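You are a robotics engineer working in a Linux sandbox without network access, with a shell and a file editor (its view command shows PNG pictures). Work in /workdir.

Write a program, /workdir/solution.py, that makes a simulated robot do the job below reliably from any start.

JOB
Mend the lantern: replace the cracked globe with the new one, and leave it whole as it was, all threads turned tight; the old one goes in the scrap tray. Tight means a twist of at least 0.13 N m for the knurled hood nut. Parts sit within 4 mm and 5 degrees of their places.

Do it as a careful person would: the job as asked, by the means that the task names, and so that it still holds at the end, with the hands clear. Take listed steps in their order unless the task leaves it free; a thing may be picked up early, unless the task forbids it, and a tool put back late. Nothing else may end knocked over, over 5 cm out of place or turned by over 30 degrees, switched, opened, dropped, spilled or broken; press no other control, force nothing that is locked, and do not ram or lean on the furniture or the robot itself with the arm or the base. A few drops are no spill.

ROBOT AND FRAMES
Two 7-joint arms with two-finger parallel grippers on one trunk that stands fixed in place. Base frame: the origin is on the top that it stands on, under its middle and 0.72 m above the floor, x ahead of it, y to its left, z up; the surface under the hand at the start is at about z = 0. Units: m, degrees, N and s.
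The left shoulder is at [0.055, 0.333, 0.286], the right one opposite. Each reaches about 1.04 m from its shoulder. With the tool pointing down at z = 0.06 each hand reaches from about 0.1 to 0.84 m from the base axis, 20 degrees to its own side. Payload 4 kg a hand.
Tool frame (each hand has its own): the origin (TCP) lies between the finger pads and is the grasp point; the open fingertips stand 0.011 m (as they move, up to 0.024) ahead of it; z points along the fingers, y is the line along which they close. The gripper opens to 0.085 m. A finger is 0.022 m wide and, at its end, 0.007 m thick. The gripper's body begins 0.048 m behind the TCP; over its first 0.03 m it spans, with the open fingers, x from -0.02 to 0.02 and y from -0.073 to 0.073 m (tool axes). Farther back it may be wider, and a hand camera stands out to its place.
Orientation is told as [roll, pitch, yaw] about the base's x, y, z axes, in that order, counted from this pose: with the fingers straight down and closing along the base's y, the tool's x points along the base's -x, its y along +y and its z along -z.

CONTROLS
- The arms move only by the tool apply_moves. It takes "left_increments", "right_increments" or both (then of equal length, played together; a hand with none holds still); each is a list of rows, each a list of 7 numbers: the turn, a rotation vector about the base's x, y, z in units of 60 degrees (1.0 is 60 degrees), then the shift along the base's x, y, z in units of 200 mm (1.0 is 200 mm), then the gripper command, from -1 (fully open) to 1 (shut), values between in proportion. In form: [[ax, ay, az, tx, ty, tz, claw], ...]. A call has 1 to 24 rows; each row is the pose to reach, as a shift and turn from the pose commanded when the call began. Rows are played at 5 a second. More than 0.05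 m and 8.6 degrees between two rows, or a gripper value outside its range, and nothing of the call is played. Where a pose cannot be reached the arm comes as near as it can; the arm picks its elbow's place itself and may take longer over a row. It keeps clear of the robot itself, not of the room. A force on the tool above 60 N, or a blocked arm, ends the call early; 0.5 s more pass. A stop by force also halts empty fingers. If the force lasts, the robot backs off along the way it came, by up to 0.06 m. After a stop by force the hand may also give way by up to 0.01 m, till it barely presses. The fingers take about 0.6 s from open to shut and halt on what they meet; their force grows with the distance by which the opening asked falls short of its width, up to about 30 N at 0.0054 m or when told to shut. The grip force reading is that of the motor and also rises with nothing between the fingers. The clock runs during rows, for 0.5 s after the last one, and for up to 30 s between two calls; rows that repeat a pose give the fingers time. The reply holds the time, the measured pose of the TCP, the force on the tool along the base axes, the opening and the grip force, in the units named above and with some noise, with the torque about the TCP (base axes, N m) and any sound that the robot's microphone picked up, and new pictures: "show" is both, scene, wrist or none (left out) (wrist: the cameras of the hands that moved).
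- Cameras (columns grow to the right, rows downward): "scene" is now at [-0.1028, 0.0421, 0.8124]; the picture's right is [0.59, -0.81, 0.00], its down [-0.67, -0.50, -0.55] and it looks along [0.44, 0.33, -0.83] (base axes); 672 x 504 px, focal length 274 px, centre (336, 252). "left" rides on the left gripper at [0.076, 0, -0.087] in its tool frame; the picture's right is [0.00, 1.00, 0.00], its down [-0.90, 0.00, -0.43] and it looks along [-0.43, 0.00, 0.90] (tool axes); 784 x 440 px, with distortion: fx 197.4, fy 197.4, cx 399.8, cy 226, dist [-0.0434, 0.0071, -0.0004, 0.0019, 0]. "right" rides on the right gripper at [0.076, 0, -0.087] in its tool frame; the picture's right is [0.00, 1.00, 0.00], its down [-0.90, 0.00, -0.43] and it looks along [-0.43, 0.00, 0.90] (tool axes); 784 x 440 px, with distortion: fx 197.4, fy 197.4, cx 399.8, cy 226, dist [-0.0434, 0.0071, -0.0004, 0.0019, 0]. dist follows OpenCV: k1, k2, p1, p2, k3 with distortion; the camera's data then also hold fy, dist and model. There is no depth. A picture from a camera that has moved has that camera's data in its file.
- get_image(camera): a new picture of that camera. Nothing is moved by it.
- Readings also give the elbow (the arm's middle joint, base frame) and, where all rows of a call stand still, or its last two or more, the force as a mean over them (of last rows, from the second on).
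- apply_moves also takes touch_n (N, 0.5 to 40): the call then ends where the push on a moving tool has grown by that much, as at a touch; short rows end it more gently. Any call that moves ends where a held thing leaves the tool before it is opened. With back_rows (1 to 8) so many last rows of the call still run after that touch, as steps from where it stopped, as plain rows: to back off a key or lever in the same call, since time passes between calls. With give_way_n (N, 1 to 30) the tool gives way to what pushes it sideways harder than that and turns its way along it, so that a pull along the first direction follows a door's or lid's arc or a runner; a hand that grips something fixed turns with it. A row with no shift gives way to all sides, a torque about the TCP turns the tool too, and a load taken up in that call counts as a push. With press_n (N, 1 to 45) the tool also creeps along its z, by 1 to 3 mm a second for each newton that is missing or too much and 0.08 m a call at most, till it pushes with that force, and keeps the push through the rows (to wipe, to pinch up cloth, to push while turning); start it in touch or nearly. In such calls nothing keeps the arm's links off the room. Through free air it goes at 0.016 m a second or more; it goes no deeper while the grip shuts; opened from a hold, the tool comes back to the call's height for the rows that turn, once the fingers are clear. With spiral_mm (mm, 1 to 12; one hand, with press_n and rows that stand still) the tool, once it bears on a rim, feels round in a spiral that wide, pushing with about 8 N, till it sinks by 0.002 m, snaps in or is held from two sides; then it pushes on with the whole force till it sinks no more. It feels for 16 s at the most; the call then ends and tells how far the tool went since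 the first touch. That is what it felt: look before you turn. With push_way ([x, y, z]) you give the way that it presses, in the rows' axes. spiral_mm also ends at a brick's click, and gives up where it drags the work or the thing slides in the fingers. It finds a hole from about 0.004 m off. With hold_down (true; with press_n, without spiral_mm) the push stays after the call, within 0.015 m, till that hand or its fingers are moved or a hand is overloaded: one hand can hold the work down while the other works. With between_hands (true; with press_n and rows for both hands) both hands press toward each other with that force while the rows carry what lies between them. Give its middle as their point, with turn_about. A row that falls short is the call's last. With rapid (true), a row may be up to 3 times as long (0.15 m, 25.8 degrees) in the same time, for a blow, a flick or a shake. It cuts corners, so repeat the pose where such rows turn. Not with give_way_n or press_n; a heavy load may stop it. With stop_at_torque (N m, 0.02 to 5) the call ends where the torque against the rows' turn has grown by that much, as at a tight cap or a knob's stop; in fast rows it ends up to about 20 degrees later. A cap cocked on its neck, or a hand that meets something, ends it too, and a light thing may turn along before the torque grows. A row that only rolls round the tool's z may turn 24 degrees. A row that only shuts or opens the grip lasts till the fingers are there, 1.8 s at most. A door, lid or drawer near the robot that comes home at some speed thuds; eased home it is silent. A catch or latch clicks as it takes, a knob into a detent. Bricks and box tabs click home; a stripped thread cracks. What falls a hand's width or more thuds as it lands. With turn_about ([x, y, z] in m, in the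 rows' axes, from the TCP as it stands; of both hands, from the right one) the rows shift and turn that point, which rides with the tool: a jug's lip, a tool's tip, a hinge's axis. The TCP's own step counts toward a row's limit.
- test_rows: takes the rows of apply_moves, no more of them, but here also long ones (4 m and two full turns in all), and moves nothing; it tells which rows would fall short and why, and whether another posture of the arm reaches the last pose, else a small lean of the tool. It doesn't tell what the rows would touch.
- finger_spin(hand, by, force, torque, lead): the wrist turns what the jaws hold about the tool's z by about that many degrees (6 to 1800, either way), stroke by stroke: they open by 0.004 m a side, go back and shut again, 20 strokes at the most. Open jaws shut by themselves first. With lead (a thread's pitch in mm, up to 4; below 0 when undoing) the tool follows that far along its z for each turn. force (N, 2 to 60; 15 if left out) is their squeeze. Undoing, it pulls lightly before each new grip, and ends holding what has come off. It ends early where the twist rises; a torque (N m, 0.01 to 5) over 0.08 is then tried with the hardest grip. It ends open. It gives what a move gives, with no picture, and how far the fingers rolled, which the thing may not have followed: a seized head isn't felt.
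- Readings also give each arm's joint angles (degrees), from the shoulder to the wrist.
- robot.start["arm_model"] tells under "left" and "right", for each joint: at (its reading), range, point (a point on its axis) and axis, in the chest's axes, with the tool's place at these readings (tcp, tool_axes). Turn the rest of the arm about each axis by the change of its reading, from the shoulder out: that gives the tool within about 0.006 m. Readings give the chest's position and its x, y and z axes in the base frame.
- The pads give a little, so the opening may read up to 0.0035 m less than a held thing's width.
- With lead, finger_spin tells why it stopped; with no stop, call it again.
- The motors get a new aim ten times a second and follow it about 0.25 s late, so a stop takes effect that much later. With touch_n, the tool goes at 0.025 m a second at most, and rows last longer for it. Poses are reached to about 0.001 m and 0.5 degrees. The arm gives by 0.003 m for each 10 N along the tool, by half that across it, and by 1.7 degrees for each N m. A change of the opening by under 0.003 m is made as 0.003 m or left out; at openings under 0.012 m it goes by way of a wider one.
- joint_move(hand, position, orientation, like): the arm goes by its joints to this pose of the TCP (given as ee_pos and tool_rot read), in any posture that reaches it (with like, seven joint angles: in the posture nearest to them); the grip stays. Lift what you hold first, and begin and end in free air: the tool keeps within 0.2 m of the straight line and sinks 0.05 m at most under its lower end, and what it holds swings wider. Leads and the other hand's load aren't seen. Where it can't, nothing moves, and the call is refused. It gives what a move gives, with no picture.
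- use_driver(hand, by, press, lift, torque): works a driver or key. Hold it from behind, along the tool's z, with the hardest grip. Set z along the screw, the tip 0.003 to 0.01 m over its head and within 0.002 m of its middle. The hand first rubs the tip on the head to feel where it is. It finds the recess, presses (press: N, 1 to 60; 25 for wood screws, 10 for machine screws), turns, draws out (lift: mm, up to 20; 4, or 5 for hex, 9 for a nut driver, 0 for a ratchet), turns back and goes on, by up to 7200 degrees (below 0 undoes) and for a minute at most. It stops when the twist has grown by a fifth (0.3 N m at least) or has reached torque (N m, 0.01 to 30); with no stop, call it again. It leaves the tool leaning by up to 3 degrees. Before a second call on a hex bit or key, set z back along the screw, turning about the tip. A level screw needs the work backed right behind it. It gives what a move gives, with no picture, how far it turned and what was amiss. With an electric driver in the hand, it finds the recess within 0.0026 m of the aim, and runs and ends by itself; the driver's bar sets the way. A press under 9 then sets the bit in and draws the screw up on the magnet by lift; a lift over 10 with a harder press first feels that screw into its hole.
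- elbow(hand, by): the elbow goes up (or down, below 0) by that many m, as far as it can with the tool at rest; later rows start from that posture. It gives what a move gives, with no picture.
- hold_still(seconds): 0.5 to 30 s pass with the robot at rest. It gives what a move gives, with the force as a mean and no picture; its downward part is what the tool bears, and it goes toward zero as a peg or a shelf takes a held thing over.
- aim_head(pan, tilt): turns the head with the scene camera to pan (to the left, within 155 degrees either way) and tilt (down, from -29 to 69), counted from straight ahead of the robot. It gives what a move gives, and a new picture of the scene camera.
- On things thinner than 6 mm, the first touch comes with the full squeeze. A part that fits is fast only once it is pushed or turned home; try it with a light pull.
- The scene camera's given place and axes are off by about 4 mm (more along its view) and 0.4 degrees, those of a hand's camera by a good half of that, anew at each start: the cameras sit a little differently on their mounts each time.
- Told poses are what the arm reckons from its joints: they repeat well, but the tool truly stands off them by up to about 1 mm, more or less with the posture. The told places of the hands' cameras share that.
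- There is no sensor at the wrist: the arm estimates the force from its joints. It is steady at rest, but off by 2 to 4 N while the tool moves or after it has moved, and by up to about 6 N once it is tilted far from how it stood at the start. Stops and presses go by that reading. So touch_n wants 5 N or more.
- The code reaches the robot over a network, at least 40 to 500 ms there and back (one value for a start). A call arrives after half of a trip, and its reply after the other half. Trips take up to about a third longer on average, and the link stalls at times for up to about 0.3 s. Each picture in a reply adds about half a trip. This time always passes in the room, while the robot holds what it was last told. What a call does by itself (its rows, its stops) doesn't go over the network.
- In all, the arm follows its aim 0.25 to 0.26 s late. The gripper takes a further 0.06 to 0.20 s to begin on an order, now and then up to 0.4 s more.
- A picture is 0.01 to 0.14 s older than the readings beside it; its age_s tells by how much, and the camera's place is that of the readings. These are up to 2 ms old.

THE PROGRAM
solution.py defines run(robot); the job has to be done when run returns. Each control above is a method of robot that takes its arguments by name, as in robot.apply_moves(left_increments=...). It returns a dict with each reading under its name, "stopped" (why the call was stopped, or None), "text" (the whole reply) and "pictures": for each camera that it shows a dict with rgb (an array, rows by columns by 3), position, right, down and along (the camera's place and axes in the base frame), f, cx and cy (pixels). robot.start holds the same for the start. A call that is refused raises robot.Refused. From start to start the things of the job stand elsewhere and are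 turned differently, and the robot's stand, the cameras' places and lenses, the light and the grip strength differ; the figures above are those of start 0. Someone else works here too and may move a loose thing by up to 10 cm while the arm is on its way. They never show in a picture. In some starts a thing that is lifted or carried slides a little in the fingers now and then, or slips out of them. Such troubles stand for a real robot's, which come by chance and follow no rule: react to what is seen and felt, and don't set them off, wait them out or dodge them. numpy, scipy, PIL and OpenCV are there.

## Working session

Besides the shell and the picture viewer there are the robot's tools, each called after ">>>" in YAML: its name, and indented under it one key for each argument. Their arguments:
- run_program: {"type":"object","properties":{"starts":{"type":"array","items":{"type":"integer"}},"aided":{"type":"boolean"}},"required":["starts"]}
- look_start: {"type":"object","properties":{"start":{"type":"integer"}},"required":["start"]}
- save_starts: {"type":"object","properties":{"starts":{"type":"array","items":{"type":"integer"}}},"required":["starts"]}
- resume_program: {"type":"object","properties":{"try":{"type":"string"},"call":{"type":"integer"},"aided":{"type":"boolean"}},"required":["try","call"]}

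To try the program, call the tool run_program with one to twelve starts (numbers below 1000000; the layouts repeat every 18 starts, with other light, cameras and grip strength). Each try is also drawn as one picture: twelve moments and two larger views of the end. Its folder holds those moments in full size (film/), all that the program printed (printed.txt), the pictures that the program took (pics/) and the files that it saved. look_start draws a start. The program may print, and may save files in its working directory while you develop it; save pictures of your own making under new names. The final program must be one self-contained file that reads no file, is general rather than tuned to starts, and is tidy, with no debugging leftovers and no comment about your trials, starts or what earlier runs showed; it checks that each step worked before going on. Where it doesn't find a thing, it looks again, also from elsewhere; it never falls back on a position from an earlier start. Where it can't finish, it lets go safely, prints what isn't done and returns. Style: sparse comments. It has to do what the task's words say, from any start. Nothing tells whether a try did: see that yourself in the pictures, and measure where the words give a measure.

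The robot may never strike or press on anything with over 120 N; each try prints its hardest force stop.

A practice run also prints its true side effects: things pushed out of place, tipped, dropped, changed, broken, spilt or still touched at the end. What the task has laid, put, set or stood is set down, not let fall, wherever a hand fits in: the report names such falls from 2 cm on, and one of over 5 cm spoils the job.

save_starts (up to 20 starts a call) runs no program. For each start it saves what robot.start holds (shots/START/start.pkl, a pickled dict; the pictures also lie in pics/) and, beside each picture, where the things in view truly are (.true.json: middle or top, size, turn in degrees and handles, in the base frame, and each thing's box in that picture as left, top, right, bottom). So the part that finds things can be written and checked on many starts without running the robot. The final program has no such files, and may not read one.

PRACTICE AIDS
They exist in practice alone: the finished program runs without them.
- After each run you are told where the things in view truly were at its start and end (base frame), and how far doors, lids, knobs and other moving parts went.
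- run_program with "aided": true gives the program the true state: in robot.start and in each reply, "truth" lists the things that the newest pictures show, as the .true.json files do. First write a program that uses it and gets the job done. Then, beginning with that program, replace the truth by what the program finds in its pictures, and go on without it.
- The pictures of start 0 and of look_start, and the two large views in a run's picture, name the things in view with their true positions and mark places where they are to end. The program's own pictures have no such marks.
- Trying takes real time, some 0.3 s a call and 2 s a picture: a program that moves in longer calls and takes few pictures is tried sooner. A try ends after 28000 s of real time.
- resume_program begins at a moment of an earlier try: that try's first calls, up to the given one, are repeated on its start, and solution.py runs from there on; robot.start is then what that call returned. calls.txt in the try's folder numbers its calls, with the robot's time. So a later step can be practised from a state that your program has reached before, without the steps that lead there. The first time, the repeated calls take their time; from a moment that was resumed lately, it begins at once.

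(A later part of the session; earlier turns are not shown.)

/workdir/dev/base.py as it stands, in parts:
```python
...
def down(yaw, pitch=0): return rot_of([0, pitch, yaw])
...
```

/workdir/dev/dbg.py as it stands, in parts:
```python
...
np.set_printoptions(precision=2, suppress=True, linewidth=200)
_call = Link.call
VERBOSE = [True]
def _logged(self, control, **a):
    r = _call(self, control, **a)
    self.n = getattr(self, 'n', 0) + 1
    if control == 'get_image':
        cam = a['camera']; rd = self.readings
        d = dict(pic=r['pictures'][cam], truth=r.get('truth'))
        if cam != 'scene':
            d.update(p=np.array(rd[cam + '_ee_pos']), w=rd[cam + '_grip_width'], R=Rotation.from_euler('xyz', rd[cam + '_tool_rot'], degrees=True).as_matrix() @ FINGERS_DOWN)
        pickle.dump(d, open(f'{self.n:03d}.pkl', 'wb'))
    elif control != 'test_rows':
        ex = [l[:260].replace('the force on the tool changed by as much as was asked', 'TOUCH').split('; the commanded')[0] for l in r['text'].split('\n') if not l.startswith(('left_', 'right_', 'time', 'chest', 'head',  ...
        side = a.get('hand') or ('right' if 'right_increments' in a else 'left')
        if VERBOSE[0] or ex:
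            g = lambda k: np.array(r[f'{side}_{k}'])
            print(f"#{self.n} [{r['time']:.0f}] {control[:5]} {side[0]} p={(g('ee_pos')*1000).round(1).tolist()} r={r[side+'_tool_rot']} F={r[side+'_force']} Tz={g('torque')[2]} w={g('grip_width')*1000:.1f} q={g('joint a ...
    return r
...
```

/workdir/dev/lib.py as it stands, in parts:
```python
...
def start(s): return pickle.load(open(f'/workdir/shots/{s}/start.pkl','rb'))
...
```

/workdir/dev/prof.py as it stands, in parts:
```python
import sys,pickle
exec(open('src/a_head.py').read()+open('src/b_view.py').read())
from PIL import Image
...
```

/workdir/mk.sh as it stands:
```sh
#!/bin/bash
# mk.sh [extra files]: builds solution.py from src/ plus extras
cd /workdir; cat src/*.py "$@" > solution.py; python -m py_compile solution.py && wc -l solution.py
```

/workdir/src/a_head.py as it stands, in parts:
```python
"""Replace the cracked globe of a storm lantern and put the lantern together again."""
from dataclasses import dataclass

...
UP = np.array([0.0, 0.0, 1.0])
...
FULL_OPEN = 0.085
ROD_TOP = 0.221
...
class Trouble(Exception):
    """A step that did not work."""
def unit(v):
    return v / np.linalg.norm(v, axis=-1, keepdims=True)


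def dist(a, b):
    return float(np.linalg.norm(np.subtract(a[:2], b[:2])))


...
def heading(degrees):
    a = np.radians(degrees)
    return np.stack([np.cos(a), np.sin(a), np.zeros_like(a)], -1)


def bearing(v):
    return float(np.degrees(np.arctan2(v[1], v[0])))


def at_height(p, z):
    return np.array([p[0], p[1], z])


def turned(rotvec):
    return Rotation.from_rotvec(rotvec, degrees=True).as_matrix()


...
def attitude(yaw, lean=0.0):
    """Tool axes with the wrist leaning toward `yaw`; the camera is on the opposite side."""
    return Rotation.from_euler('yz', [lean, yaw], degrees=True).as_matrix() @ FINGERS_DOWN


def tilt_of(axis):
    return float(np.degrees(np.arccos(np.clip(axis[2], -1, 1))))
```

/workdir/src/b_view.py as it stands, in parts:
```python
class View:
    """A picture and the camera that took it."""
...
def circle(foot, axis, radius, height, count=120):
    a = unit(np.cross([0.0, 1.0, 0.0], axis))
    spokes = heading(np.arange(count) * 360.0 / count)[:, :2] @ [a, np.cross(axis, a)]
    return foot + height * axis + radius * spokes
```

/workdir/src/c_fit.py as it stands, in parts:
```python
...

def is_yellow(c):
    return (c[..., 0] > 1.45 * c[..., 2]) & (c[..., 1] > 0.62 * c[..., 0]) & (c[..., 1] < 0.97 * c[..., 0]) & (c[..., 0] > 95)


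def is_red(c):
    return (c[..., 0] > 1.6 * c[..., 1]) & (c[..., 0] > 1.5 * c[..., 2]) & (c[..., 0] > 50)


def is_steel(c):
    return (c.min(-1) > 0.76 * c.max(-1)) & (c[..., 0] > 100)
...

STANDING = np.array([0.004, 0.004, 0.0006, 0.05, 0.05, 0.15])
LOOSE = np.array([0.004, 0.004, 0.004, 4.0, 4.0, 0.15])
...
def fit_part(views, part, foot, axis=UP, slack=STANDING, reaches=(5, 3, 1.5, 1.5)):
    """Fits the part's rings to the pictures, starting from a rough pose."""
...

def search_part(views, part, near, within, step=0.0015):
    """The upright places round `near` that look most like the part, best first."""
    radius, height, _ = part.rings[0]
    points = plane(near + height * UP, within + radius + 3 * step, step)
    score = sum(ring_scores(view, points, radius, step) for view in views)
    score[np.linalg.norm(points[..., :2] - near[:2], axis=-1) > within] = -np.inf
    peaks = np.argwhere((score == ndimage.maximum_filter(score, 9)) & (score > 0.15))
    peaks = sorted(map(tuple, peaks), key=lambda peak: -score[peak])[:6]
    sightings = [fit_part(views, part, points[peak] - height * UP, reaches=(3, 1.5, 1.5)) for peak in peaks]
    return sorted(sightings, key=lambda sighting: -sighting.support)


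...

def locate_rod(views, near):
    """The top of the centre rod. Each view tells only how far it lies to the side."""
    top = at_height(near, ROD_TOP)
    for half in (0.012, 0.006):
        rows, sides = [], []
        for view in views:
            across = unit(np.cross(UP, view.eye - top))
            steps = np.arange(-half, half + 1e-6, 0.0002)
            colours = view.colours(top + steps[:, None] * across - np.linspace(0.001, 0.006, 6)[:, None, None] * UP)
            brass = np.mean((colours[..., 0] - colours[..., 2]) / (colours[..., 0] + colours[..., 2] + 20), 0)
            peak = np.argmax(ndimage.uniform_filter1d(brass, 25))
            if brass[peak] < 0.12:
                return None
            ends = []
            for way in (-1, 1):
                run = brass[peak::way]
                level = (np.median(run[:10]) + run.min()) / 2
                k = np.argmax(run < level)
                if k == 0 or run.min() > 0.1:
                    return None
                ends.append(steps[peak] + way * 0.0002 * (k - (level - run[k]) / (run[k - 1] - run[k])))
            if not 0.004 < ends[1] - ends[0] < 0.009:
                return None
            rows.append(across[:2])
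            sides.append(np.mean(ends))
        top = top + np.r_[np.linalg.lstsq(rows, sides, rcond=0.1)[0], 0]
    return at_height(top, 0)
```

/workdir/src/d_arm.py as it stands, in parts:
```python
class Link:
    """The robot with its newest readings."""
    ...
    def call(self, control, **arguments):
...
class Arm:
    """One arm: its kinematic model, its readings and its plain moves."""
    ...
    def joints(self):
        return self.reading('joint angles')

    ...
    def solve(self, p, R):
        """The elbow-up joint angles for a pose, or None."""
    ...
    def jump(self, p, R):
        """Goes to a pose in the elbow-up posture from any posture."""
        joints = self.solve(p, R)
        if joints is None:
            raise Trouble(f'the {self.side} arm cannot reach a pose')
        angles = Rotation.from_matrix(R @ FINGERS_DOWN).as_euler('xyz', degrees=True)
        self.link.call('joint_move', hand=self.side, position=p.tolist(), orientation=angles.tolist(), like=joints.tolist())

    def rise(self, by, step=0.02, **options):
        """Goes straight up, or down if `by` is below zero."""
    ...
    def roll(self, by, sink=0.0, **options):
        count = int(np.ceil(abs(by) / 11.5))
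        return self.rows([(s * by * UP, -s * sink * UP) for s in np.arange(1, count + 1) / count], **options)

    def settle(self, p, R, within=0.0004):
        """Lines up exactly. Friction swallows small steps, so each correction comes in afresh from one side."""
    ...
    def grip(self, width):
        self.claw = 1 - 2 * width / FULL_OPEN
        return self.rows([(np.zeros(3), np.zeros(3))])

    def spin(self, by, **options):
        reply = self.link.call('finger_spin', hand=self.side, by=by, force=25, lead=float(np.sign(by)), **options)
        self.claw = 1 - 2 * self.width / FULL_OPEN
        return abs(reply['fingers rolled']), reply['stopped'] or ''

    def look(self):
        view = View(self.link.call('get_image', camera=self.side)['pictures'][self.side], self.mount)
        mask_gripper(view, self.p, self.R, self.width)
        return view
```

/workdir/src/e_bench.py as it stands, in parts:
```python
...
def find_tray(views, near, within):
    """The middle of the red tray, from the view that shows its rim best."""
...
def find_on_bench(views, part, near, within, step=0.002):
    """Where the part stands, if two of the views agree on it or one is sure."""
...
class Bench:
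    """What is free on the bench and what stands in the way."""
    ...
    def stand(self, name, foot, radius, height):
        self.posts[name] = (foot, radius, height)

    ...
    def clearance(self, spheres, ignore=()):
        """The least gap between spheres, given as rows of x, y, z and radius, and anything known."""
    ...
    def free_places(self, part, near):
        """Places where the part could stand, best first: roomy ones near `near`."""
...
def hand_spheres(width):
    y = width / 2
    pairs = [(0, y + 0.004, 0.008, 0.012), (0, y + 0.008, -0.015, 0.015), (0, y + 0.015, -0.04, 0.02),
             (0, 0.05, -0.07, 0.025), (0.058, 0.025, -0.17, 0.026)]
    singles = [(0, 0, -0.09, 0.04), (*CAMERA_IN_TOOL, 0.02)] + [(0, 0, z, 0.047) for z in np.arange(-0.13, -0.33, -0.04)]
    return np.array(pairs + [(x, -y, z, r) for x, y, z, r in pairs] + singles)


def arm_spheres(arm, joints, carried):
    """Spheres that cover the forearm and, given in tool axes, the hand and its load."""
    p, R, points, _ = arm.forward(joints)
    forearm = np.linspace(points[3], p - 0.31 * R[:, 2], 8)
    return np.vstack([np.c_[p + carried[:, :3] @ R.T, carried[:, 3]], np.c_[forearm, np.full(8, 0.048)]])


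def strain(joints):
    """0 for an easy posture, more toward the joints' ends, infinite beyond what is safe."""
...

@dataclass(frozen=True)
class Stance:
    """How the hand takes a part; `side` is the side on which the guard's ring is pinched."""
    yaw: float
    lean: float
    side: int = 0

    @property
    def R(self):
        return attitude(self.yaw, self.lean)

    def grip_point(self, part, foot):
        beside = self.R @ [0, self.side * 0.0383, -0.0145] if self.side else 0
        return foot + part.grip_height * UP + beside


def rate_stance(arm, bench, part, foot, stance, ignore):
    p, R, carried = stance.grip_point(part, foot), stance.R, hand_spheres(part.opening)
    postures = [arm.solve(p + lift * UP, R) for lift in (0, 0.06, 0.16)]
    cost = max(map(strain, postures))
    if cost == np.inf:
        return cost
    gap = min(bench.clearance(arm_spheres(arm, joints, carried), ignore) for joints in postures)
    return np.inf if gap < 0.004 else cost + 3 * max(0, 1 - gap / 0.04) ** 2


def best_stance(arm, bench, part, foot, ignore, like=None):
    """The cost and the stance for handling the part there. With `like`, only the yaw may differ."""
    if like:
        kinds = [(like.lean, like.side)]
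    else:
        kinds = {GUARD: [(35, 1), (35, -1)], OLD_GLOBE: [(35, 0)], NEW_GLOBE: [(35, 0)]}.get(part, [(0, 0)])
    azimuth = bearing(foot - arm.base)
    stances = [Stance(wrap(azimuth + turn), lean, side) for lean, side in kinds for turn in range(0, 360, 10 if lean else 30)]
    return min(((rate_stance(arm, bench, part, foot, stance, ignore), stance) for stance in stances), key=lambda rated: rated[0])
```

View /tmp/a.png

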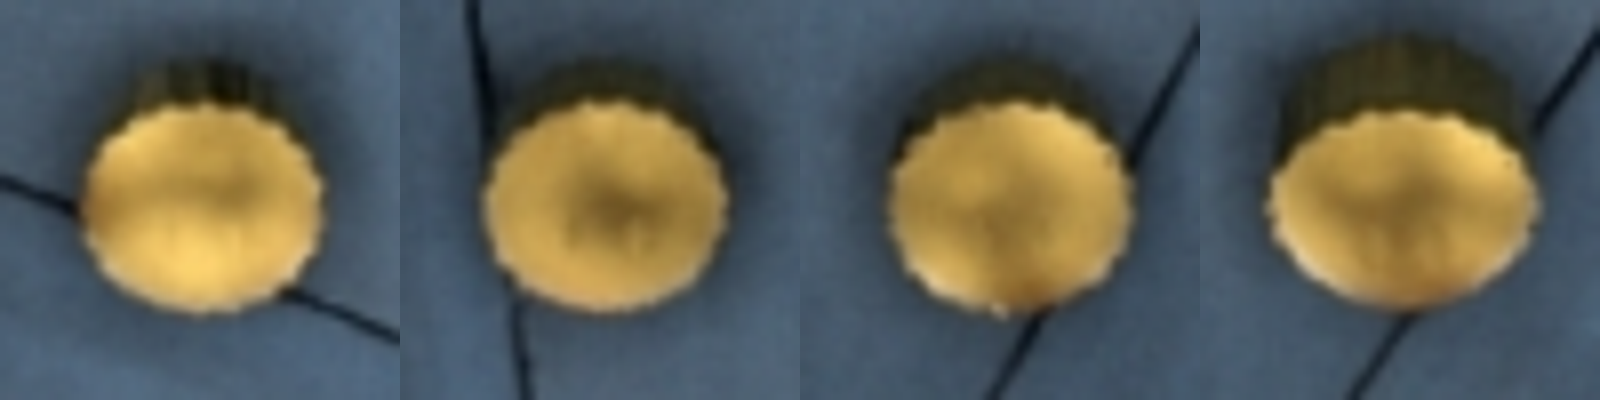

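```bash
cd /workdir && python - <<'E'
s=open('src/c_fit.py').read()
a=s.index("def is_yellow"); b=s.index("def is_red")
s=s[:a]+'''def is_yellow(c):
    return (c[..., 2] < 0.5 * c[..., 0]) & (c[..., 1] > 0.66 * c[..., 0]) & (c[..., 1] < 0.92 * c[..., 0]) & (c[..., 0] > 140)


def is_brass(c):
    return (c[..., 2] < 0.68 * c[..., 0]) & (c[..., 1] > 0.62 * c[..., 0]) & (c[..., 1] < 0.97 * c[..., 0]) & (c[..., 0] > 60)


'''+s[b:]
a=s.index("@dataclass(frozen=True)\nclass Part"); b=s.index("STANDING =")
s=s[:a]+'''@dataclass(frozen=True)
class Part:
    """A round part of the lantern. Heights count from its foot."""
    name: str
    seat: float         # height of its foot on the lantern
    height: float
    radius: float
    rings: tuple        # (radius, height, edge); edge 1: lighter inside, -1: darker inside, 0: any change
    face: tuple         # (radius, height, colour test) of a circle on its surface
    grip_height: float
    width: float        # opening when held
    opening: float      # opening on the way in
    bore: float         # height of the opening that has to be lined up
    entry: float        # how far above its seat that opening comes into play
    play: float


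GLOBE_RINGS = ((0.0405, 0.078, 1), (0.0375, 0.078, -1), (0.0375, 0.0, -1))
NUT = Part('hood nut', 0.213, 0.0165, 0.012, ((0.012, 0.0108, 1),), (0.006, 0.014, is_brass),
           grip_height=0.026, width=0.023, opening=0.045, bore=0.0, entry=0.008, play=0.001)
HOOD = Part('hood', 0.177, 0.036, 0.064, ((0.064, 0.001, 0), (0.0037, 0.036, -1)), (0.05, 0.008, is_brass),
            grip_height=0.0445, width=0.0517, opening=0.072, bore=0.035, entry=0.01, play=0.001)
BAFFLE = Part('heat baffle', 0.173, 0.036, 0.045, ((0.045, 0.003, 1), (0.0125, 0.036, 1), (0.0057, 0.036, -1)),
              (0.037, 0.004, is_steel), grip_height=0.0415, width=0.0239, opening=0.048, bore=0.003, entry=0.047, play=0.001)
GUARD = Part('globe guard', 0.09, 0.083, 0.047, ((0.0467, 0.0825, 1), (0.0335, 0.083, -1)), (0.04, 0.083, is_steel),
             grip_height=0.081, width=0.0157, opening=0.025, bore=0.0, entry=0.082, play=0.002)
OLD_GLOBE = Part('cracked globe', 0.09, 0.078, 0.0405, GLOBE_RINGS[:2], (0.039, 0.078, is_glass),
                 grip_height=0.065, width=0.08, opening=FULL_OPEN, bore=0.0, entry=0.012, play=0.002)
NEW_GLOBE = replace(OLD_GLOBE, name='new globe', rings=GLOBE_RINGS, face=(0.02, 0.03, is_glass))

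'''+s[b:]
a=s.index("def locate_rod")
s=s[:a]+'''def sight_rod(view, top):
    """How far the rod's brass tip lies to the side of `top`: that direction and the distance, or None."""
    step, across = 0.0002, unit(np.cross(UP, view.eye - top))
    steps = np.arange(-70, 71) * step
    colours = view.colours(top + steps[:, None] * across - np.linspace(0.001, 0.006, 6)[:, None, None] * UP)
    brass = np.mean((colours[..., 0] - colours[..., 2]) / (colours[..., 0] + colours[..., 2] + 20), 0)
    peak = np.argmax(ndimage.uniform_filter1d(brass, 25))
    ends = []
    for way in (-1, 1):
        run = brass[peak::way][:35]
        inside = np.median(run[:10])
        level = (inside + run.min()) / 2
        k = np.argmax(run < level)
        if k == 0 or inside < 0.1 or inside - run.min() < 0.12:
            return None
        ends.append(steps[peak] + way * step * (k - (level - run[k]) / (run[k - 1] - run[k])))
    return (across[:2], np.mean(ends)) if 0.004 < ends[1] - ends[0] < 0.0085 else None


'''
open('src/c_fit.py','w').write(s)
s=open('src/a_head.py').read().replace("import dataclass","import dataclass, replace"); open('src/a_head.py','w').write(s)
s=open('src/e_bench.py').read()
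s=s.replace("kinds = {GUARD: [(35, 1), (35, -1)], OLD_GLOBE: [(35, 0)], NEW_GLOBE: [(35, 0)]}.get(part, [(0, 0)])","""leaning = [(35, 0), (-35, 0)]
        kinds = {GUARD: [(35, 1), (35, -1)], OLD_GLOBE: leaning, NEW_GLOBE: leaning}.get(part, [(0, 0)])""")
s=s.replace("cost + 3 * max(0, 1 - gap / 0.04) ** 2","cost + 3 * max(0, 1 - gap / 0.04) ** 2 + (stance.lean < 0)")
open('src/e_bench.py','w').write(s)
E
cat > src/f_job.py <<'E'
LANTERN = {'tank': (0.07, 0.09), 'burner': (0.03, 0.165), 'rod': (0.005, ROD_TOP)}
NUDGES = np.array([(0, 0), (1, 0), (-1, 0), (0, 1), (0, -1), (2, 0), (-2, 0), (1.2, 1.2), (-1.2, -1.2), (1.2, -1.2), (-1.2, 1.2)])
TOUCH = 5.5


class Dropped(Trouble):
    """The part is no longer in the hand."""


@dataclass
class Hold:
    """A part in the hand, with its foot and axis in tool axes."""
    part: Part
    stance: Stance
    foot: np.ndarray
    axis: np.ndarray

    def spheres(self):
        part = self.part
        rims = [circle(self.foot, self.axis, part.radius, height, 16) for height in (0, part.height / 2)]
        return np.c_[np.vstack(rims), np.full(32, 0.004)]


class Job:
    def __init__(self, robot):
        self.link = Link(robot)
        self.arms = [Arm(self.link, side) for side in ('left', 'right')]
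        self.bench = Bench(self.arms)
        self.arm = self.centre = self.tray = self.hold = None
        self.where, self.stances = {}, {}

    # What stands where

    def note(self, part, foot):
        self.where[part] = foot
        self.bench.stand(part.name, foot, part.radius, part.height)

    def on_lantern(self, part):
        return part in self.where and self.where[part][2] > 0.05

    def lantern_names(self):
        return (*LANTERN, *(part.name for part in self.where if self.on_lantern(part)))

    def note_lantern(self, centre):
        self.centre = at_height(centre, 0)
        for name, size in LANTERN.items():
            self.bench.stand(name, self.centre, *size)
        for part in filter(self.on_lantern, self.where):
            self.note(part, at_height(centre, part.seat))

    def note_tray(self, middle):
        self.tray = middle
        self.bench.stand('tray', at_height(middle, 0), 0.1, 0.03)

    def upright(self, p, turn=0.0, lean=0.0):
        """Tool axes at p with the wrist rolled by `turn` from the middle of its range."""
        return attitude(bearing(p - self.arm.base) + 180 + turn, lean)

    # Moving about

    def check_hold(self, stopped=None):
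        if self.hold and self.arm.width < self.hold.part.width - 0.006:
            raise Dropped(f'the {self.hold.part.name} slipped out of the hand')
        if stopped:
            raise Trouble(f'the arm was stopped: {stopped}')

    def way_is_clear(self, begin, end):
        carried = hand_spheres(self.arm.width)
        if self.hold:
            carried = np.vstack([carried, self.hold.spheres()])
        return all(self.bench.clearance(arm_spheres(self.arm, joints, carried)) > 0.012 for joints in np.linspace(begin, end, 25))

    def route(self, p, R):
        """The lowest clear way to a pose: straight up, across and straight down. Gives both heights."""
        arm, here = self.arm, self.arm.p
        for floor in (0, 0.12, 0.18, 0.24, 0.28, 0.32, 0.36, 0.41, 0.47):
            heights = max(here[2], floor), max(p[2], floor)
            begin, end = arm.solve(at_height(here, heights[0]), arm.R), arm.solve(at_height(p, heights[1]), R)
            if begin is not None and end is not None and self.way_is_clear(begin, end):
                return heights
        return None

    def travel(self, p, R):
        heights = self.route(p, R)
        if heights is None:
            raise Trouble('there is no clear way for the arm')
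        if heights[0] > self.arm.p[2] + 0.001:
            self.check_hold(self.arm.rise(heights[0] - self.arm.p[2]))
        self.check_hold(self.arm.swing(at_height(p, heights[1]), R))
        if heights[1] > p[2]:
            self.check_hold(self.arm.line(p, R))

    def feel_down(self, depth, beyond):
        """Sinks until the hand meets something, `beyond` past the depth expected at most. An early touch
        counts only if it comes twice. Gives how far short of that depth it ended, or None without a touch."""
        arm, goal, last = self.arm, self.arm.p[2] - depth, np.inf
        while True:
            stopped = arm.rise(goal - beyond - arm.p[2], step=0.004 if depth > 0.03 else 0.002, touch_n=TOUCH)
            self.check_hold()
            if not stopped:
                return None
            short = arm.p[2] - goal
            if short < 0.0015 or short > last - 0.001:
                return short
            last = short
            arm.rise(0.004)

    # Finding things

    def head_views(self, pans):
        return [View(self.link.call('aim_head', pan=float(pan), tilt=62.0)['pictures']['scene']) for pan in pans]

    def views_round(self, centre, height=0.42):
        """Pictures from above `centre` and from either side of it, one after another."""
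        base = self.arm.base
        azimuth, reach = bearing(centre - base), np.clip(dist(centre, base), 0.3, 0.6)
        for swing, out, turn, lean in ((0, 0, 0, 10), (-30, 0.1, 60, 15), (0, 0.14, 0, 25), (30, 0.1, -60, 15), (0, 0, -110, 10), (0, 0, 110, 10)):
            p = base + (reach + out) * heading(azimuth + swing) + height * UP
            R = self.upright(p, turn, lean)
            if strain(self.arm.solve(p, R)) < np.inf and self.route(p, R):
                self.travel(p, R)
                yield self.arm.look()

    def take_posts(self, near):
        """The nearer arm comes over the lantern and the other one keeps out of the way."""
        self.arm, idle = sorted(self.arms, key=lambda arm: dist(arm.base, near))
        azimuth = 35 * np.sign(idle.base[1])
        idle.jump(idle.base + 0.3 * heading(azimuth) + 0.48 * UP, attitude(azimuth + 180))
        self.bench.stand('idle hand', idle.p, 0.08, 0.4)
        self.arm.jump(near + 0.42 * UP, self.upright(near))
        self.arm.grip(FULL_OPEN)

    def find_lantern(self):
        views = [View(picture) for picture in self.link.robot.start['pictures'].values()]
        for pans in ((0,), (-70, 70), (-140, 140)):
            views += self.head_views(pans)
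            for near in find_lantern(views):
                if min(dist(arm.base, near) for arm in self.arms) > 0.75:
                    continue
                self.take_posts(near)
                found = search_part([self.arm.look()], HOOD, near + HOOD.seat * UP, 0.14, 0.002, LOOSE)
                if found and found[0].support > 0.4:
                    return at_height(found[0].foot, 0), views
        raise Trouble('the lantern was not found')

    def calibrate(self, near):
        arm, views = self.arm, []
        for height, turn, lean in ((0.33, -90, 20), (0.27, -90, 0), (0.27, 0, 0), (0.27, 90, 0)):
            arm.swing(near + height * UP, self.upright(near, turn, lean))
            views.append(arm.look())
        mount, hood = calibrate(views, near + HOOD.seat * UP)
        if hood.support < 0.55:
            return None, views
        arm.mount = mount
        return hood.foot, views

    def survey(self):
        for _ in range(3):
            near, far_views = self.find_lantern()
            centre, views = self.calibrate(near)
            if centre is not None:
                break
        else:
            raise Trouble('the lantern could not be measured')
        for part in (NUT, HOOD, BAFFLE, GUARD, OLD_GLOBE):
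            self.note(part, at_height(centre, part.seat))
        self.note_lantern(centre)
        far_views += self.head_views([bearing(self.centre) + pan for pan in (-50, 50)])
        self.arm.rise(0.15)
        views += self.views_round(self.centre)
        tray = find_tray(views + far_views, self.centre, 0.6)
        if tray is None:
            raise Trouble('the scrap tray was not found')
        self.note_tray(tray)
        globe = find_on_bench(views[1:], NEW_GLOBE, self.centre, 0.5)
        if globe is None:
            self.hunt(NEW_GLOBE, self.centre)
        else:
            self.note(NEW_GLOBE, globe)
        self.bench.survey(views + far_views, self.centre)

    def sight(self, part, near, within, view=None):
        found = search_part([view or self.arm.look()], part, near, within)
        enough = 0.3 if part is OLD_GLOBE else 0.45
        return at_height(found[0].foot, near[2]) if found and found[0].support > enough else None

    def hunt(self, part, near):
        """Looks for a part from several places."""
        for height in (0.33, 0.45):
            views = list(self.views_round(near, height))
            foot = find_on_bench(views, part, at_height(near, 0), 0.5, 0.0015) if views else None
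            if foot is not None:
                return self.note(part, foot)
        raise Trouble(f'the {part.name} was not found')

    def measure_rod(self):
        """Finds the bare rod's tip from two sides; the hand ends over it."""
        self.arm.grip(0.06)
        sights, top = [], self.centre + ROD_TOP * UP
        for turn in (90, 0, -90, -45, 45, 125):
            self.travel(self.centre + 0.262 * UP, self.upright(self.centre, turn))
            sight = sight_rod(self.arm.look(), top)
            sights += [sight] if sight else []
            if len(sights) > 1:
                shift, _, _, spread = np.linalg.lstsq(*map(np.array, zip(*sights)), rcond=None)
                if spread[-1] > 0.5:
                    return self.note_lantern(self.centre + np.r_[shift, 0])
        raise Trouble("the lantern's rod was not found")

    # Taking and putting

    def stance_at(self, part, foot, like=None):
        """The way to handle a part at a place; the one used there before, if it still serves."""
        lantern = foot[2] > 0.05
        ignore = (part.name, 'tray') + (self.lantern_names() if lantern else ())
        known = self.stances.get((part, lantern))
        if known and (like is None or like.lean == known.lean) and rate_stance(self.arm, self.bench, part, foot, known, ignore) < 2.5:
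            return known
        cost, stance = best_stance(self.arm, self.bench, part, foot, ignore, like)
        if cost == np.inf:
            raise Trouble(f'the hand has no room for the {part.name}')
        self.stances[part, lantern] = stance
        return stance

    def take_hold(self, part, stance, foot):
        R = self.arm.R
        self.hold = Hold(part, stance, (foot - self.arm.p) @ R, UP @ R)
        self.where.pop(part)
        self.bench.posts.pop(part.name)

    def look_in_hand(self):
        """Measures how the part sits in the fingers now."""
        hold, p, R = self.hold, self.arm.p, self.arm.R
        slack = np.array([0.003, 0.003, 0.001, 1.0, 1.0, 0.15]) if hold.part is NUT else LOOSE
        seen = fit_part([self.arm.look()], hold.part, p + R @ hold.foot, R @ hold.axis, slack, reaches=(8, 4, 2, 1.5))
        if seen.support > 0.45:
            hold.foot, hold.axis = (seen.foot - p) @ R, (UP if hold.part is NUT else seen.axis) @ R
        return seen

    def pick(self, part):
        arm = self.arm
        for _ in range(6):
            foot = self.where[part]
            stance = self.stance_at(part, foot)
            hover = 0.04 if stance.lean else 0.03
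            arm.grip(part.opening)
            for lift, within in ((0.1, 0.14), (hover, 0.02))[self.on_lantern(part):]:
                self.travel(stance.grip_point(part, foot) + lift * UP, stance.R)
                seen = self.sight(part, foot, within)
                if seen is None or dist(seen, foot) > 0.012:
                    break
                foot = seen
            else:
                arm.settle(stance.grip_point(part, foot) + hover * UP, stance.R, 0.0006)
                short = self.feel_down(arm.p[2] - stance.grip_point(part, foot)[2], 0)
                if short is None or short < 0.0015:
                    arm.grip(0)
                    if abs(arm.width - part.width) < 0.004:
                        return self.take_hold(part, stance, foot)
                    arm.grip(part.opening)
                arm.rise(hover + 0.02)
                continue
            if seen is None:
                self.hunt(part, foot)
            else:
                self.note(part, seen)
        raise Trouble(f'the {part.name} could not be picked up')

    def lift_off(self):
        """Draws the held part straight up, clear of the rod if it is on it."""
        foot = self.arm.p + self.arm.R @ self.hold.foot
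        if foot[2] > 0.05:
            self.check_hold(self.arm.rise(0.02, step=0.004))
            self.check_hold(self.arm.rise(max(ROD_TOP + 0.002 - foot[2], 0.005), step=0.012))
        else:
            self.check_hold(self.arm.rise(0.035, step=0.012))
        self.look_in_hand()

    def pose_for(self, foot, stance):
        """The tool's pose that has the held part upright, with its foot there."""
        hold, R = self.hold, stance.R
        askew = np.cross(R @ hold.axis, UP)
        if np.linalg.norm(askew) > np.radians(1.5):
            R = turned(unit(askew) * tilt_of(R @ hold.axis)) @ R
        return foot + hold.part.bore * UP - R @ (hold.foot + hold.part.bore * hold.axis), R

    def let_go(self, foot):
        part, self.hold = self.hold.part, None
        self.arm.grip(part.opening)
        self.note(part, foot)
        self.arm.rise(0.04, step=0.01)

    def set_down(self, foot):
        """Stands the held part on the bench or in the tray."""
        stance = self.stance_at(self.hold.part, foot, self.hold.stance)
        self.travel(*self.pose_for(foot + 0.05 * UP, stance))
        self.look_in_hand()
        self.check_hold(self.arm.line(*self.pose_for(foot + 0.04 * UP, stance)))
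        short = self.feel_down(0.04, 0.008)
        if short is not None and short < 0.012:
            self.let_go(foot)
            return True
        self.arm.rise(0.05)
        return False

    def park(self):
        part = self.hold.part
        for _ in range(3):
            options = []
            for foot in self.bench.free_places(part, self.centre):
                if 0.26 < dist(foot, self.arm.base) < 0.72 and all(dist(foot, other) > 0.05 for _, other in options):
                    options.append((best_stance(self.arm, self.bench, part, foot, (), self.hold.stance)[0] + 0.1 * len(options), foot))
                    if len(options) == 12 or options[-1][0] < 0.6:
                        break
            cost, foot = min(options, key=lambda option: option[0], default=(np.inf, None))
            if cost == np.inf:
                break
            if self.set_down(foot):
                return
            self.bench.stand(f'something at {foot}', foot, 0.04, 0.08)
        raise Trouble(f'no free place was found for the {part.name}')

    def line_up(self, stance, nudge):
        """Brings the held part just above where it enters its place on the lantern. Gives the way left."""
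        part = self.hold.part
        aside = part.play * (nudge[0] * heading(stance.yaw) + nudge[1] * heading(stance.yaw + 90))
        above = part.entry + 0.004
        self.arm.settle(*self.pose_for(self.centre + aside + (part.seat + above) * UP, stance), within=0.4 * part.play)
        self.check_hold()
        return (self.arm.p + self.arm.R @ self.hold.foot)[2] - part.seat

    def bring_over(self, stance):
        part = self.hold.part
        self.travel(*self.pose_for(self.centre + (ROD_TOP + 0.025) * UP, stance))
        self.look_in_hand()
        p, R = self.pose_for(self.centre + (ROD_TOP + 0.015) * UP, stance)
        self.check_hold(self.arm.line(p, R))
        drop = ROD_TOP + 0.015 - (part.seat + part.entry + 0.01)
        if drop > 0.003 and self.arm.line(p - drop * UP, R, step=0.005, touch_n=8):
            self.check_hold()

    def seat(self):
        """Lowers the held part into its place on the lantern."""
        part = self.hold.part
        stance = self.stance_at(part, at_height(self.centre, part.seat), self.hold.stance)
        self.bring_over(stance)
        for nudge in NUDGES:
            short = self.feel_down(self.line_up(stance, nudge), 0.006)
            if short is not None and short < 0.0025:
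                self.let_go(at_height(self.centre, part.seat))
                return True
            self.arm.line(self.pose_for(self.centre + (part.seat + part.entry + 0.004) * UP, stance)[0], step=0.008)
            self.look_in_hand()
            if short is None:
                break
        return False

    def sits_well(self, part):
        seen = fit_part([self.arm.look()], part, at_height(self.centre, part.seat), slack=LOOSE)
        return seen.support > 0.3 and dist(seen.foot + part.height * seen.axis, self.centre) < 0.004 and abs(seen.foot[2] - part.seat) < 0.003

    # The nut

    def over_nut(self, lift, turn):
        """Centres the open fingers on the nut, which stands `lift` above its seat."""
        arm, p = self.arm, self.centre + (NUT.seat + NUT.grip_height + lift) * UP
        arm.grip(NUT.opening)
        if dist(arm.p, p) < 0.005 and arm.p[2] < 0.26:
            arm.rise(0.025)
        else:
            self.travel(p + 0.025 * UP, self.upright(p, turn))
        R = self.upright(p, turn)
        if abs(arm.joints[2]) > 30:
            arm.rise(0.08)
            arm.jump(p + 0.1 * UP, R)
        arm.swing(p + 0.025 * UP, R)
        hood = self.sight(HOOD, self.centre + HOOD.seat * UP, 0.02)
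        if hood is None:
            raise Trouble('the hood is not where it was')
        off = hood - at_height(self.centre, hood[2])
        self.note_lantern(self.centre + off * max(0, 1 - 0.0008 / max(np.linalg.norm(off), 1e-6)))
        arm.settle(at_height(self.centre, p[2] + 0.012), R)
        arm.rise(p[2] - arm.p[2], step=0.004)

    def unscrew(self):
        turns = 0.0
        for _ in range(8):
            self.over_nut(min(turns * 0.001, 0.005) + 0.0005, -70)
            rolled, why = self.arm.spin(-1800, torque=0.45)
            turns += rolled / 360
            if 'come off' in why:
                stance = Stance(bearing(self.arm.R[:, 1]) - 90, 0)
                return self.take_hold(NUT, stance, self.arm.p - NUT.grip_height * UP)
            if 'nothing' in why:
                raise Dropped('the hood nut fell off')
        raise Trouble('the hood nut did not come off')

    def start_thread(self, allowance):
        """Sets the held nut on the rod and turns it on until a light pull shows that it holds."""
        arm = self.arm
        stance = Stance(bearing(self.centre - arm.base) + 180 + 130, 0)
        self.bring_over(stance)
        for nudge in NUDGES:
            short = self.feel_down(self.line_up(stance, nudge) - 0.006, 0.005)
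            if short is None:
                return False
            if short < allowance:
                self.check_hold(arm.roll(-264, press_n=5))
                height = arm.p[2]
                arm.rise(0.0033, step=0.001)
                if arm.p[2] - height < 0.001:
                    arm.rise(-0.0018, step=0.001)
                    self.hold = None
                    self.note(NUT, self.centre + NUT.seat * UP)
                    return True
                arm.rise(0.006)
                arm.roll(264)
            else:
                arm.rise(0.004)
            self.look_in_hand()
        return False

    def tighten(self):
        """Runs the nut down; it is tight when the twist rises and a second try moves it no further."""
        turns, twist, was_tight = 0.7, 0.22, False
        for _ in range(8):
            if not was_tight:
                self.over_nut(max(0.006 - turns * 0.001, 0) + 0.0015, 70)
            rolled, why = self.arm.spin(1800, torque=twist)
            turns += rolled / 360
            tight = 'rose to the torque' in why
            if tight and was_tight and rolled < 30:
                return turns > 4
            was_tight = tight
            if turns > 9:
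                twist = 0.17
        return False

    # The steps

    def take_off(self, part):
        for _ in range(3):
            try:
                self.unscrew() if part is NUT else self.pick(part)
                self.lift_off()
                if part is OLD_GLOBE:
                    self.set_down(self.tray)
                else:
                    self.park()
                return
            except Dropped:
                self.lost(part)

    def lost(self, part):
        self.hold = None
        self.arm.look()
        self.head_views([bearing(self.arm.p)])
        raise Trouble(f'the {part.name} was dropped')

    def put_on(self, part):
        for attempt in range(4):
            try:
                if part is not NUT:
                    self.measure_rod()
                self.pick(part)
                self.lift_off()
                if self.start_thread(0.0013 + 0.002 * attempt) if part is NUT else self.seat():
                    if part is NUT or self.sits_well(part):
                        return
                    self.pick(part)
                self.lift_off()
                self.park()
            except Dropped:
                self.lost(part)
        raise Trouble(f'the {part.name} could not be put on')

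    def finish(self):
        self.arm.grip(0.06)
        self.arm.rise(0.15)


def run(robot):
    job = Job(robot)
    job.survey()
    for part in (NUT, HOOD, BAFFLE, GUARD, OLD_GLOBE):
        job.take_off(part)
    for part in (NEW_GLOBE, GUARD, BAFFLE, HOOD, NUT):
        job.put_on(part)
    print('tight', job.tighten())
    job.finish()
E
python - <<'E'
s=open('/workdir/src/c_fit.py').read()
s=s.replace("def search_part(views, part, near, within, step=0.0015):","def search_part(views, part, near, within, step=0.0015, slack=STANDING):").replace("height * UP, reaches=(3, 1.5, 1.5))","height * UP, slack=slack, reaches=(3, 1.5, 1.5))")
open('/workdir/src/c_fit.py','w').write(s)
s=open('/workdir/dev/dbg.py').read()
s=s.replace("VERBOSE = [True]","VERBOSE = [False]").replace("""        pickle.dump(d, open""","""        d['mount'] = MOUNT[0]
        pickle.dump(d, open""").replace("_call = Link.call","_call = Link.call\nMOUNT = [np.zeros(6)]\nLOG = open('log.txt', 'w', buffering=1)")
s=s.replace("""    elif control != 'test_rows':""","""    if control == 'aim_head':
        pickle.dump(dict(pic=r['pictures']['scene'], truth=r.get('truth')), open(f'{self.n:03d}s.pkl', 'wb'))
    for t in r.get('truth') or []:
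        now = (t['centre'], t['yaw'], t['tilt']); TRUTH[t['name']] = t
        old = SEEN.setdefault(t['name'], now)
        if np.abs(np.subtract(old[0], now[0])).max() > 0.0015 or abs(old[2] - now[2]) > 1:
            print(f"   #{self.n} T {t['name']} {t['centre']} yaw {t['yaw']} tilt {t['tilt']}", file=LOG); SEEN[t['name']] = now
    if control not in ('test_rows', 'get_image', 'aim_head'):""")
s=s.replace("""        if VERBOSE[0] or ex:
""","""        if True:
""").replace(".replace(', ', ','), *ex)",".replace(', ', ','), *ex, file=LOG)\n        if VERBOSE[0] or any(w in r['text'] for w in ('heard', 'reach', 'left the', 'blocked')) or (r['stopped'] and 'as much as was asked' not in r['stopped']): print(f\"#{self.n} [{r['time']:.0f}]\", *ex)")
s=s.replace("def _logged","TRUTH, SEEN = {}, {}\ndef _logged")
s+='''
def _fmt(x):
    if isinstance(x, Part): return x.name
    if isinstance(x, Sighting): return f'<{(x.foot*1000).round(1).tolist()} t{tilt_of(x.axis):.1f} s{x.support:.2f}>'
    if isinstance(x, np.ndarray): return str((x * 1000).round(1).tolist()) if x.size == 3 else '..'
    if isinstance(x, Stance): return f'St({x.yaw:.0f},{x.lean},{x.side})'
    if isinstance(x, float): return f'{x:.4f}'
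    if isinstance(x, (tuple, list)): return '(' + ','.join(map(_fmt, x[:3])) + ')'
    return str(x)[:30]
def _wrap(name, loud):
    f = getattr(Job, name)
    def g(self, *a, **k):
        r = f(self, *a, **k)
        extra = ''
        if name == 'look_in_hand': extra = f' foot {_fmt(self.hold.foot)} ax {np.degrees(self.hold.axis).round(1).tolist()}'
        if name in ('measure_rod', 'over_nut', 'survey'): extra = ' C ' + _fmt(self.centre)
        if name == 'calibrate': MOUNT[0] = self.arm.mount; extra = f' mount {(self.arm.mount * [1e3, 1e3, 1e3, 1, 1, 1]).round(2).tolist()}'
        if name == 'survey':
            extra += f' tray {_fmt(self.tray)} globe {_fmt(self.where[NEW_GLOBE])}'
            pickle.dump((self.bench.ground, self.bench.room, self.bench.clutter.data), open('map.pk', 'wb'))
        line = f"#{self.link.n} [{self.link.readings['time']:.0f}] {name}({','.join(map(_fmt, a))}) -> {_fmt(r)}{extra}".replace(', ', ',')
        print(line, file=LOG)
        if loud: print(line)
        return r
    setattr(Job, name, g)
if 'Job' in globals():
    for _n in 'calibrate sight measure_rod stance_at look_in_hand feel_down over_nut set_down sits_well line_up pick seat start_thread hunt unscrew'.split(): _wrap(_n, False)
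    for _n in 'survey take_off put_on tighten'.split(): _wrap(_n, True)
'''
open('/workdir/dev/dbg.py','w').write(s)
E
python dev/t4.py 2>&1 | cut -c1-700 | awk 'NR==1{print} NR>1{split($0,a,"|"); print $1,$2,a[4],"|",a[5]}'; ./mk.sh dev/dbg.py
```

```text
0 [6, 109, 150]; 1 [120]; 2 [127, 128, 4]; 3 [127]; 4 [134, 10]; 5 [10, 76]; 6 [7, 147, 397]; 7 [122, 1]; 8 [4, 95]; 9 [9, 93]; 10 []; 11 [116]; 12 [4, 132, 535]; 13 [4, 143]; 14 [113, 160, 8]; 15 [11, 122]; 16 [6, 124]; 17 [135]; 18 [123]; 19 [8, 133]; 20 [6, 115]; 21 [119]; 22 [132]; 23 [70, 16]; 24 [3, 141]; 25 [122]; 26 [9, 92, 95]; 27 [3, 88]; 28 [9, 114]; 29 [120]; 30 [6, 517, 112]; 31 [139, 3]; 32 [113, 2]; 33 [2, 128, 130]; 34 [6]; 35 [128, 131]; 
0 l  0.4 y-75 [ 108   50 -141]  |  1.2 y83 [129  48   6]
1 l  0.5 y17 [111  49 143]  |  0.4 y-111 [ 107   50 -140]
2 l  0.5 y17 [111  49 143]  |  0.6 y80 [113  51 149]
3 l  0.4 y-75 [ 108   50 -141]  |  1.0 y90 [125  52   6]
4 l  0.6 y20 [114  51 150]  |  0.2 y-117 [ 104   41 -128]
5 l  0.2 y39 [105  41 129]  |  1.0 y164 [134  46   0]
5 r  1.0 y-118 [126  53   0]  |  0.2 y-21 [ 62  67 115]
6 l  0.6 y20 [114  51 150]  |  0.5 y78 [ 99  60 145]
7 l  0.3 y-78 [ 108   45 -136]  |  1.3 y-168 [139  39  -8]
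8 r  0.6 y113 [ 116   47 -147]  |  0.3 y-35 [101  47 132]
9 r  0.6 y103 [ 110   52 -147]  |  0.3 y-36 [ 99  48 130]
10 l  0.5 y17 [111  49 143]  |  0.5 y-104 [ 113   47 -146]
11 l  0.4 y-75 [ 108   50 -141]  |  1.0 y110 [121  55   0]
12 l  0.5 y17 [111  49 143]  |  0.4 y-101 [ 104   51 -139]
13 l  0.6 y20 [114  51 150]  |  0.5 y101 [111  48 144]
14 l  0.4 y-75 [ 108   50 -141]  |  1.0 y111 [125  52   0]
15 l  0.5 y17 [111  49 143]  |  0.4 y-126 [ 109   45 -137]
16 l  0.5 y17 [111  49 143]  |  0.5 y71 [104  55 143]
17 l  0.4 y-75 [ 108   50 -141]  |  1.8 y160 [139  40  -7]
1202 solution.py
```

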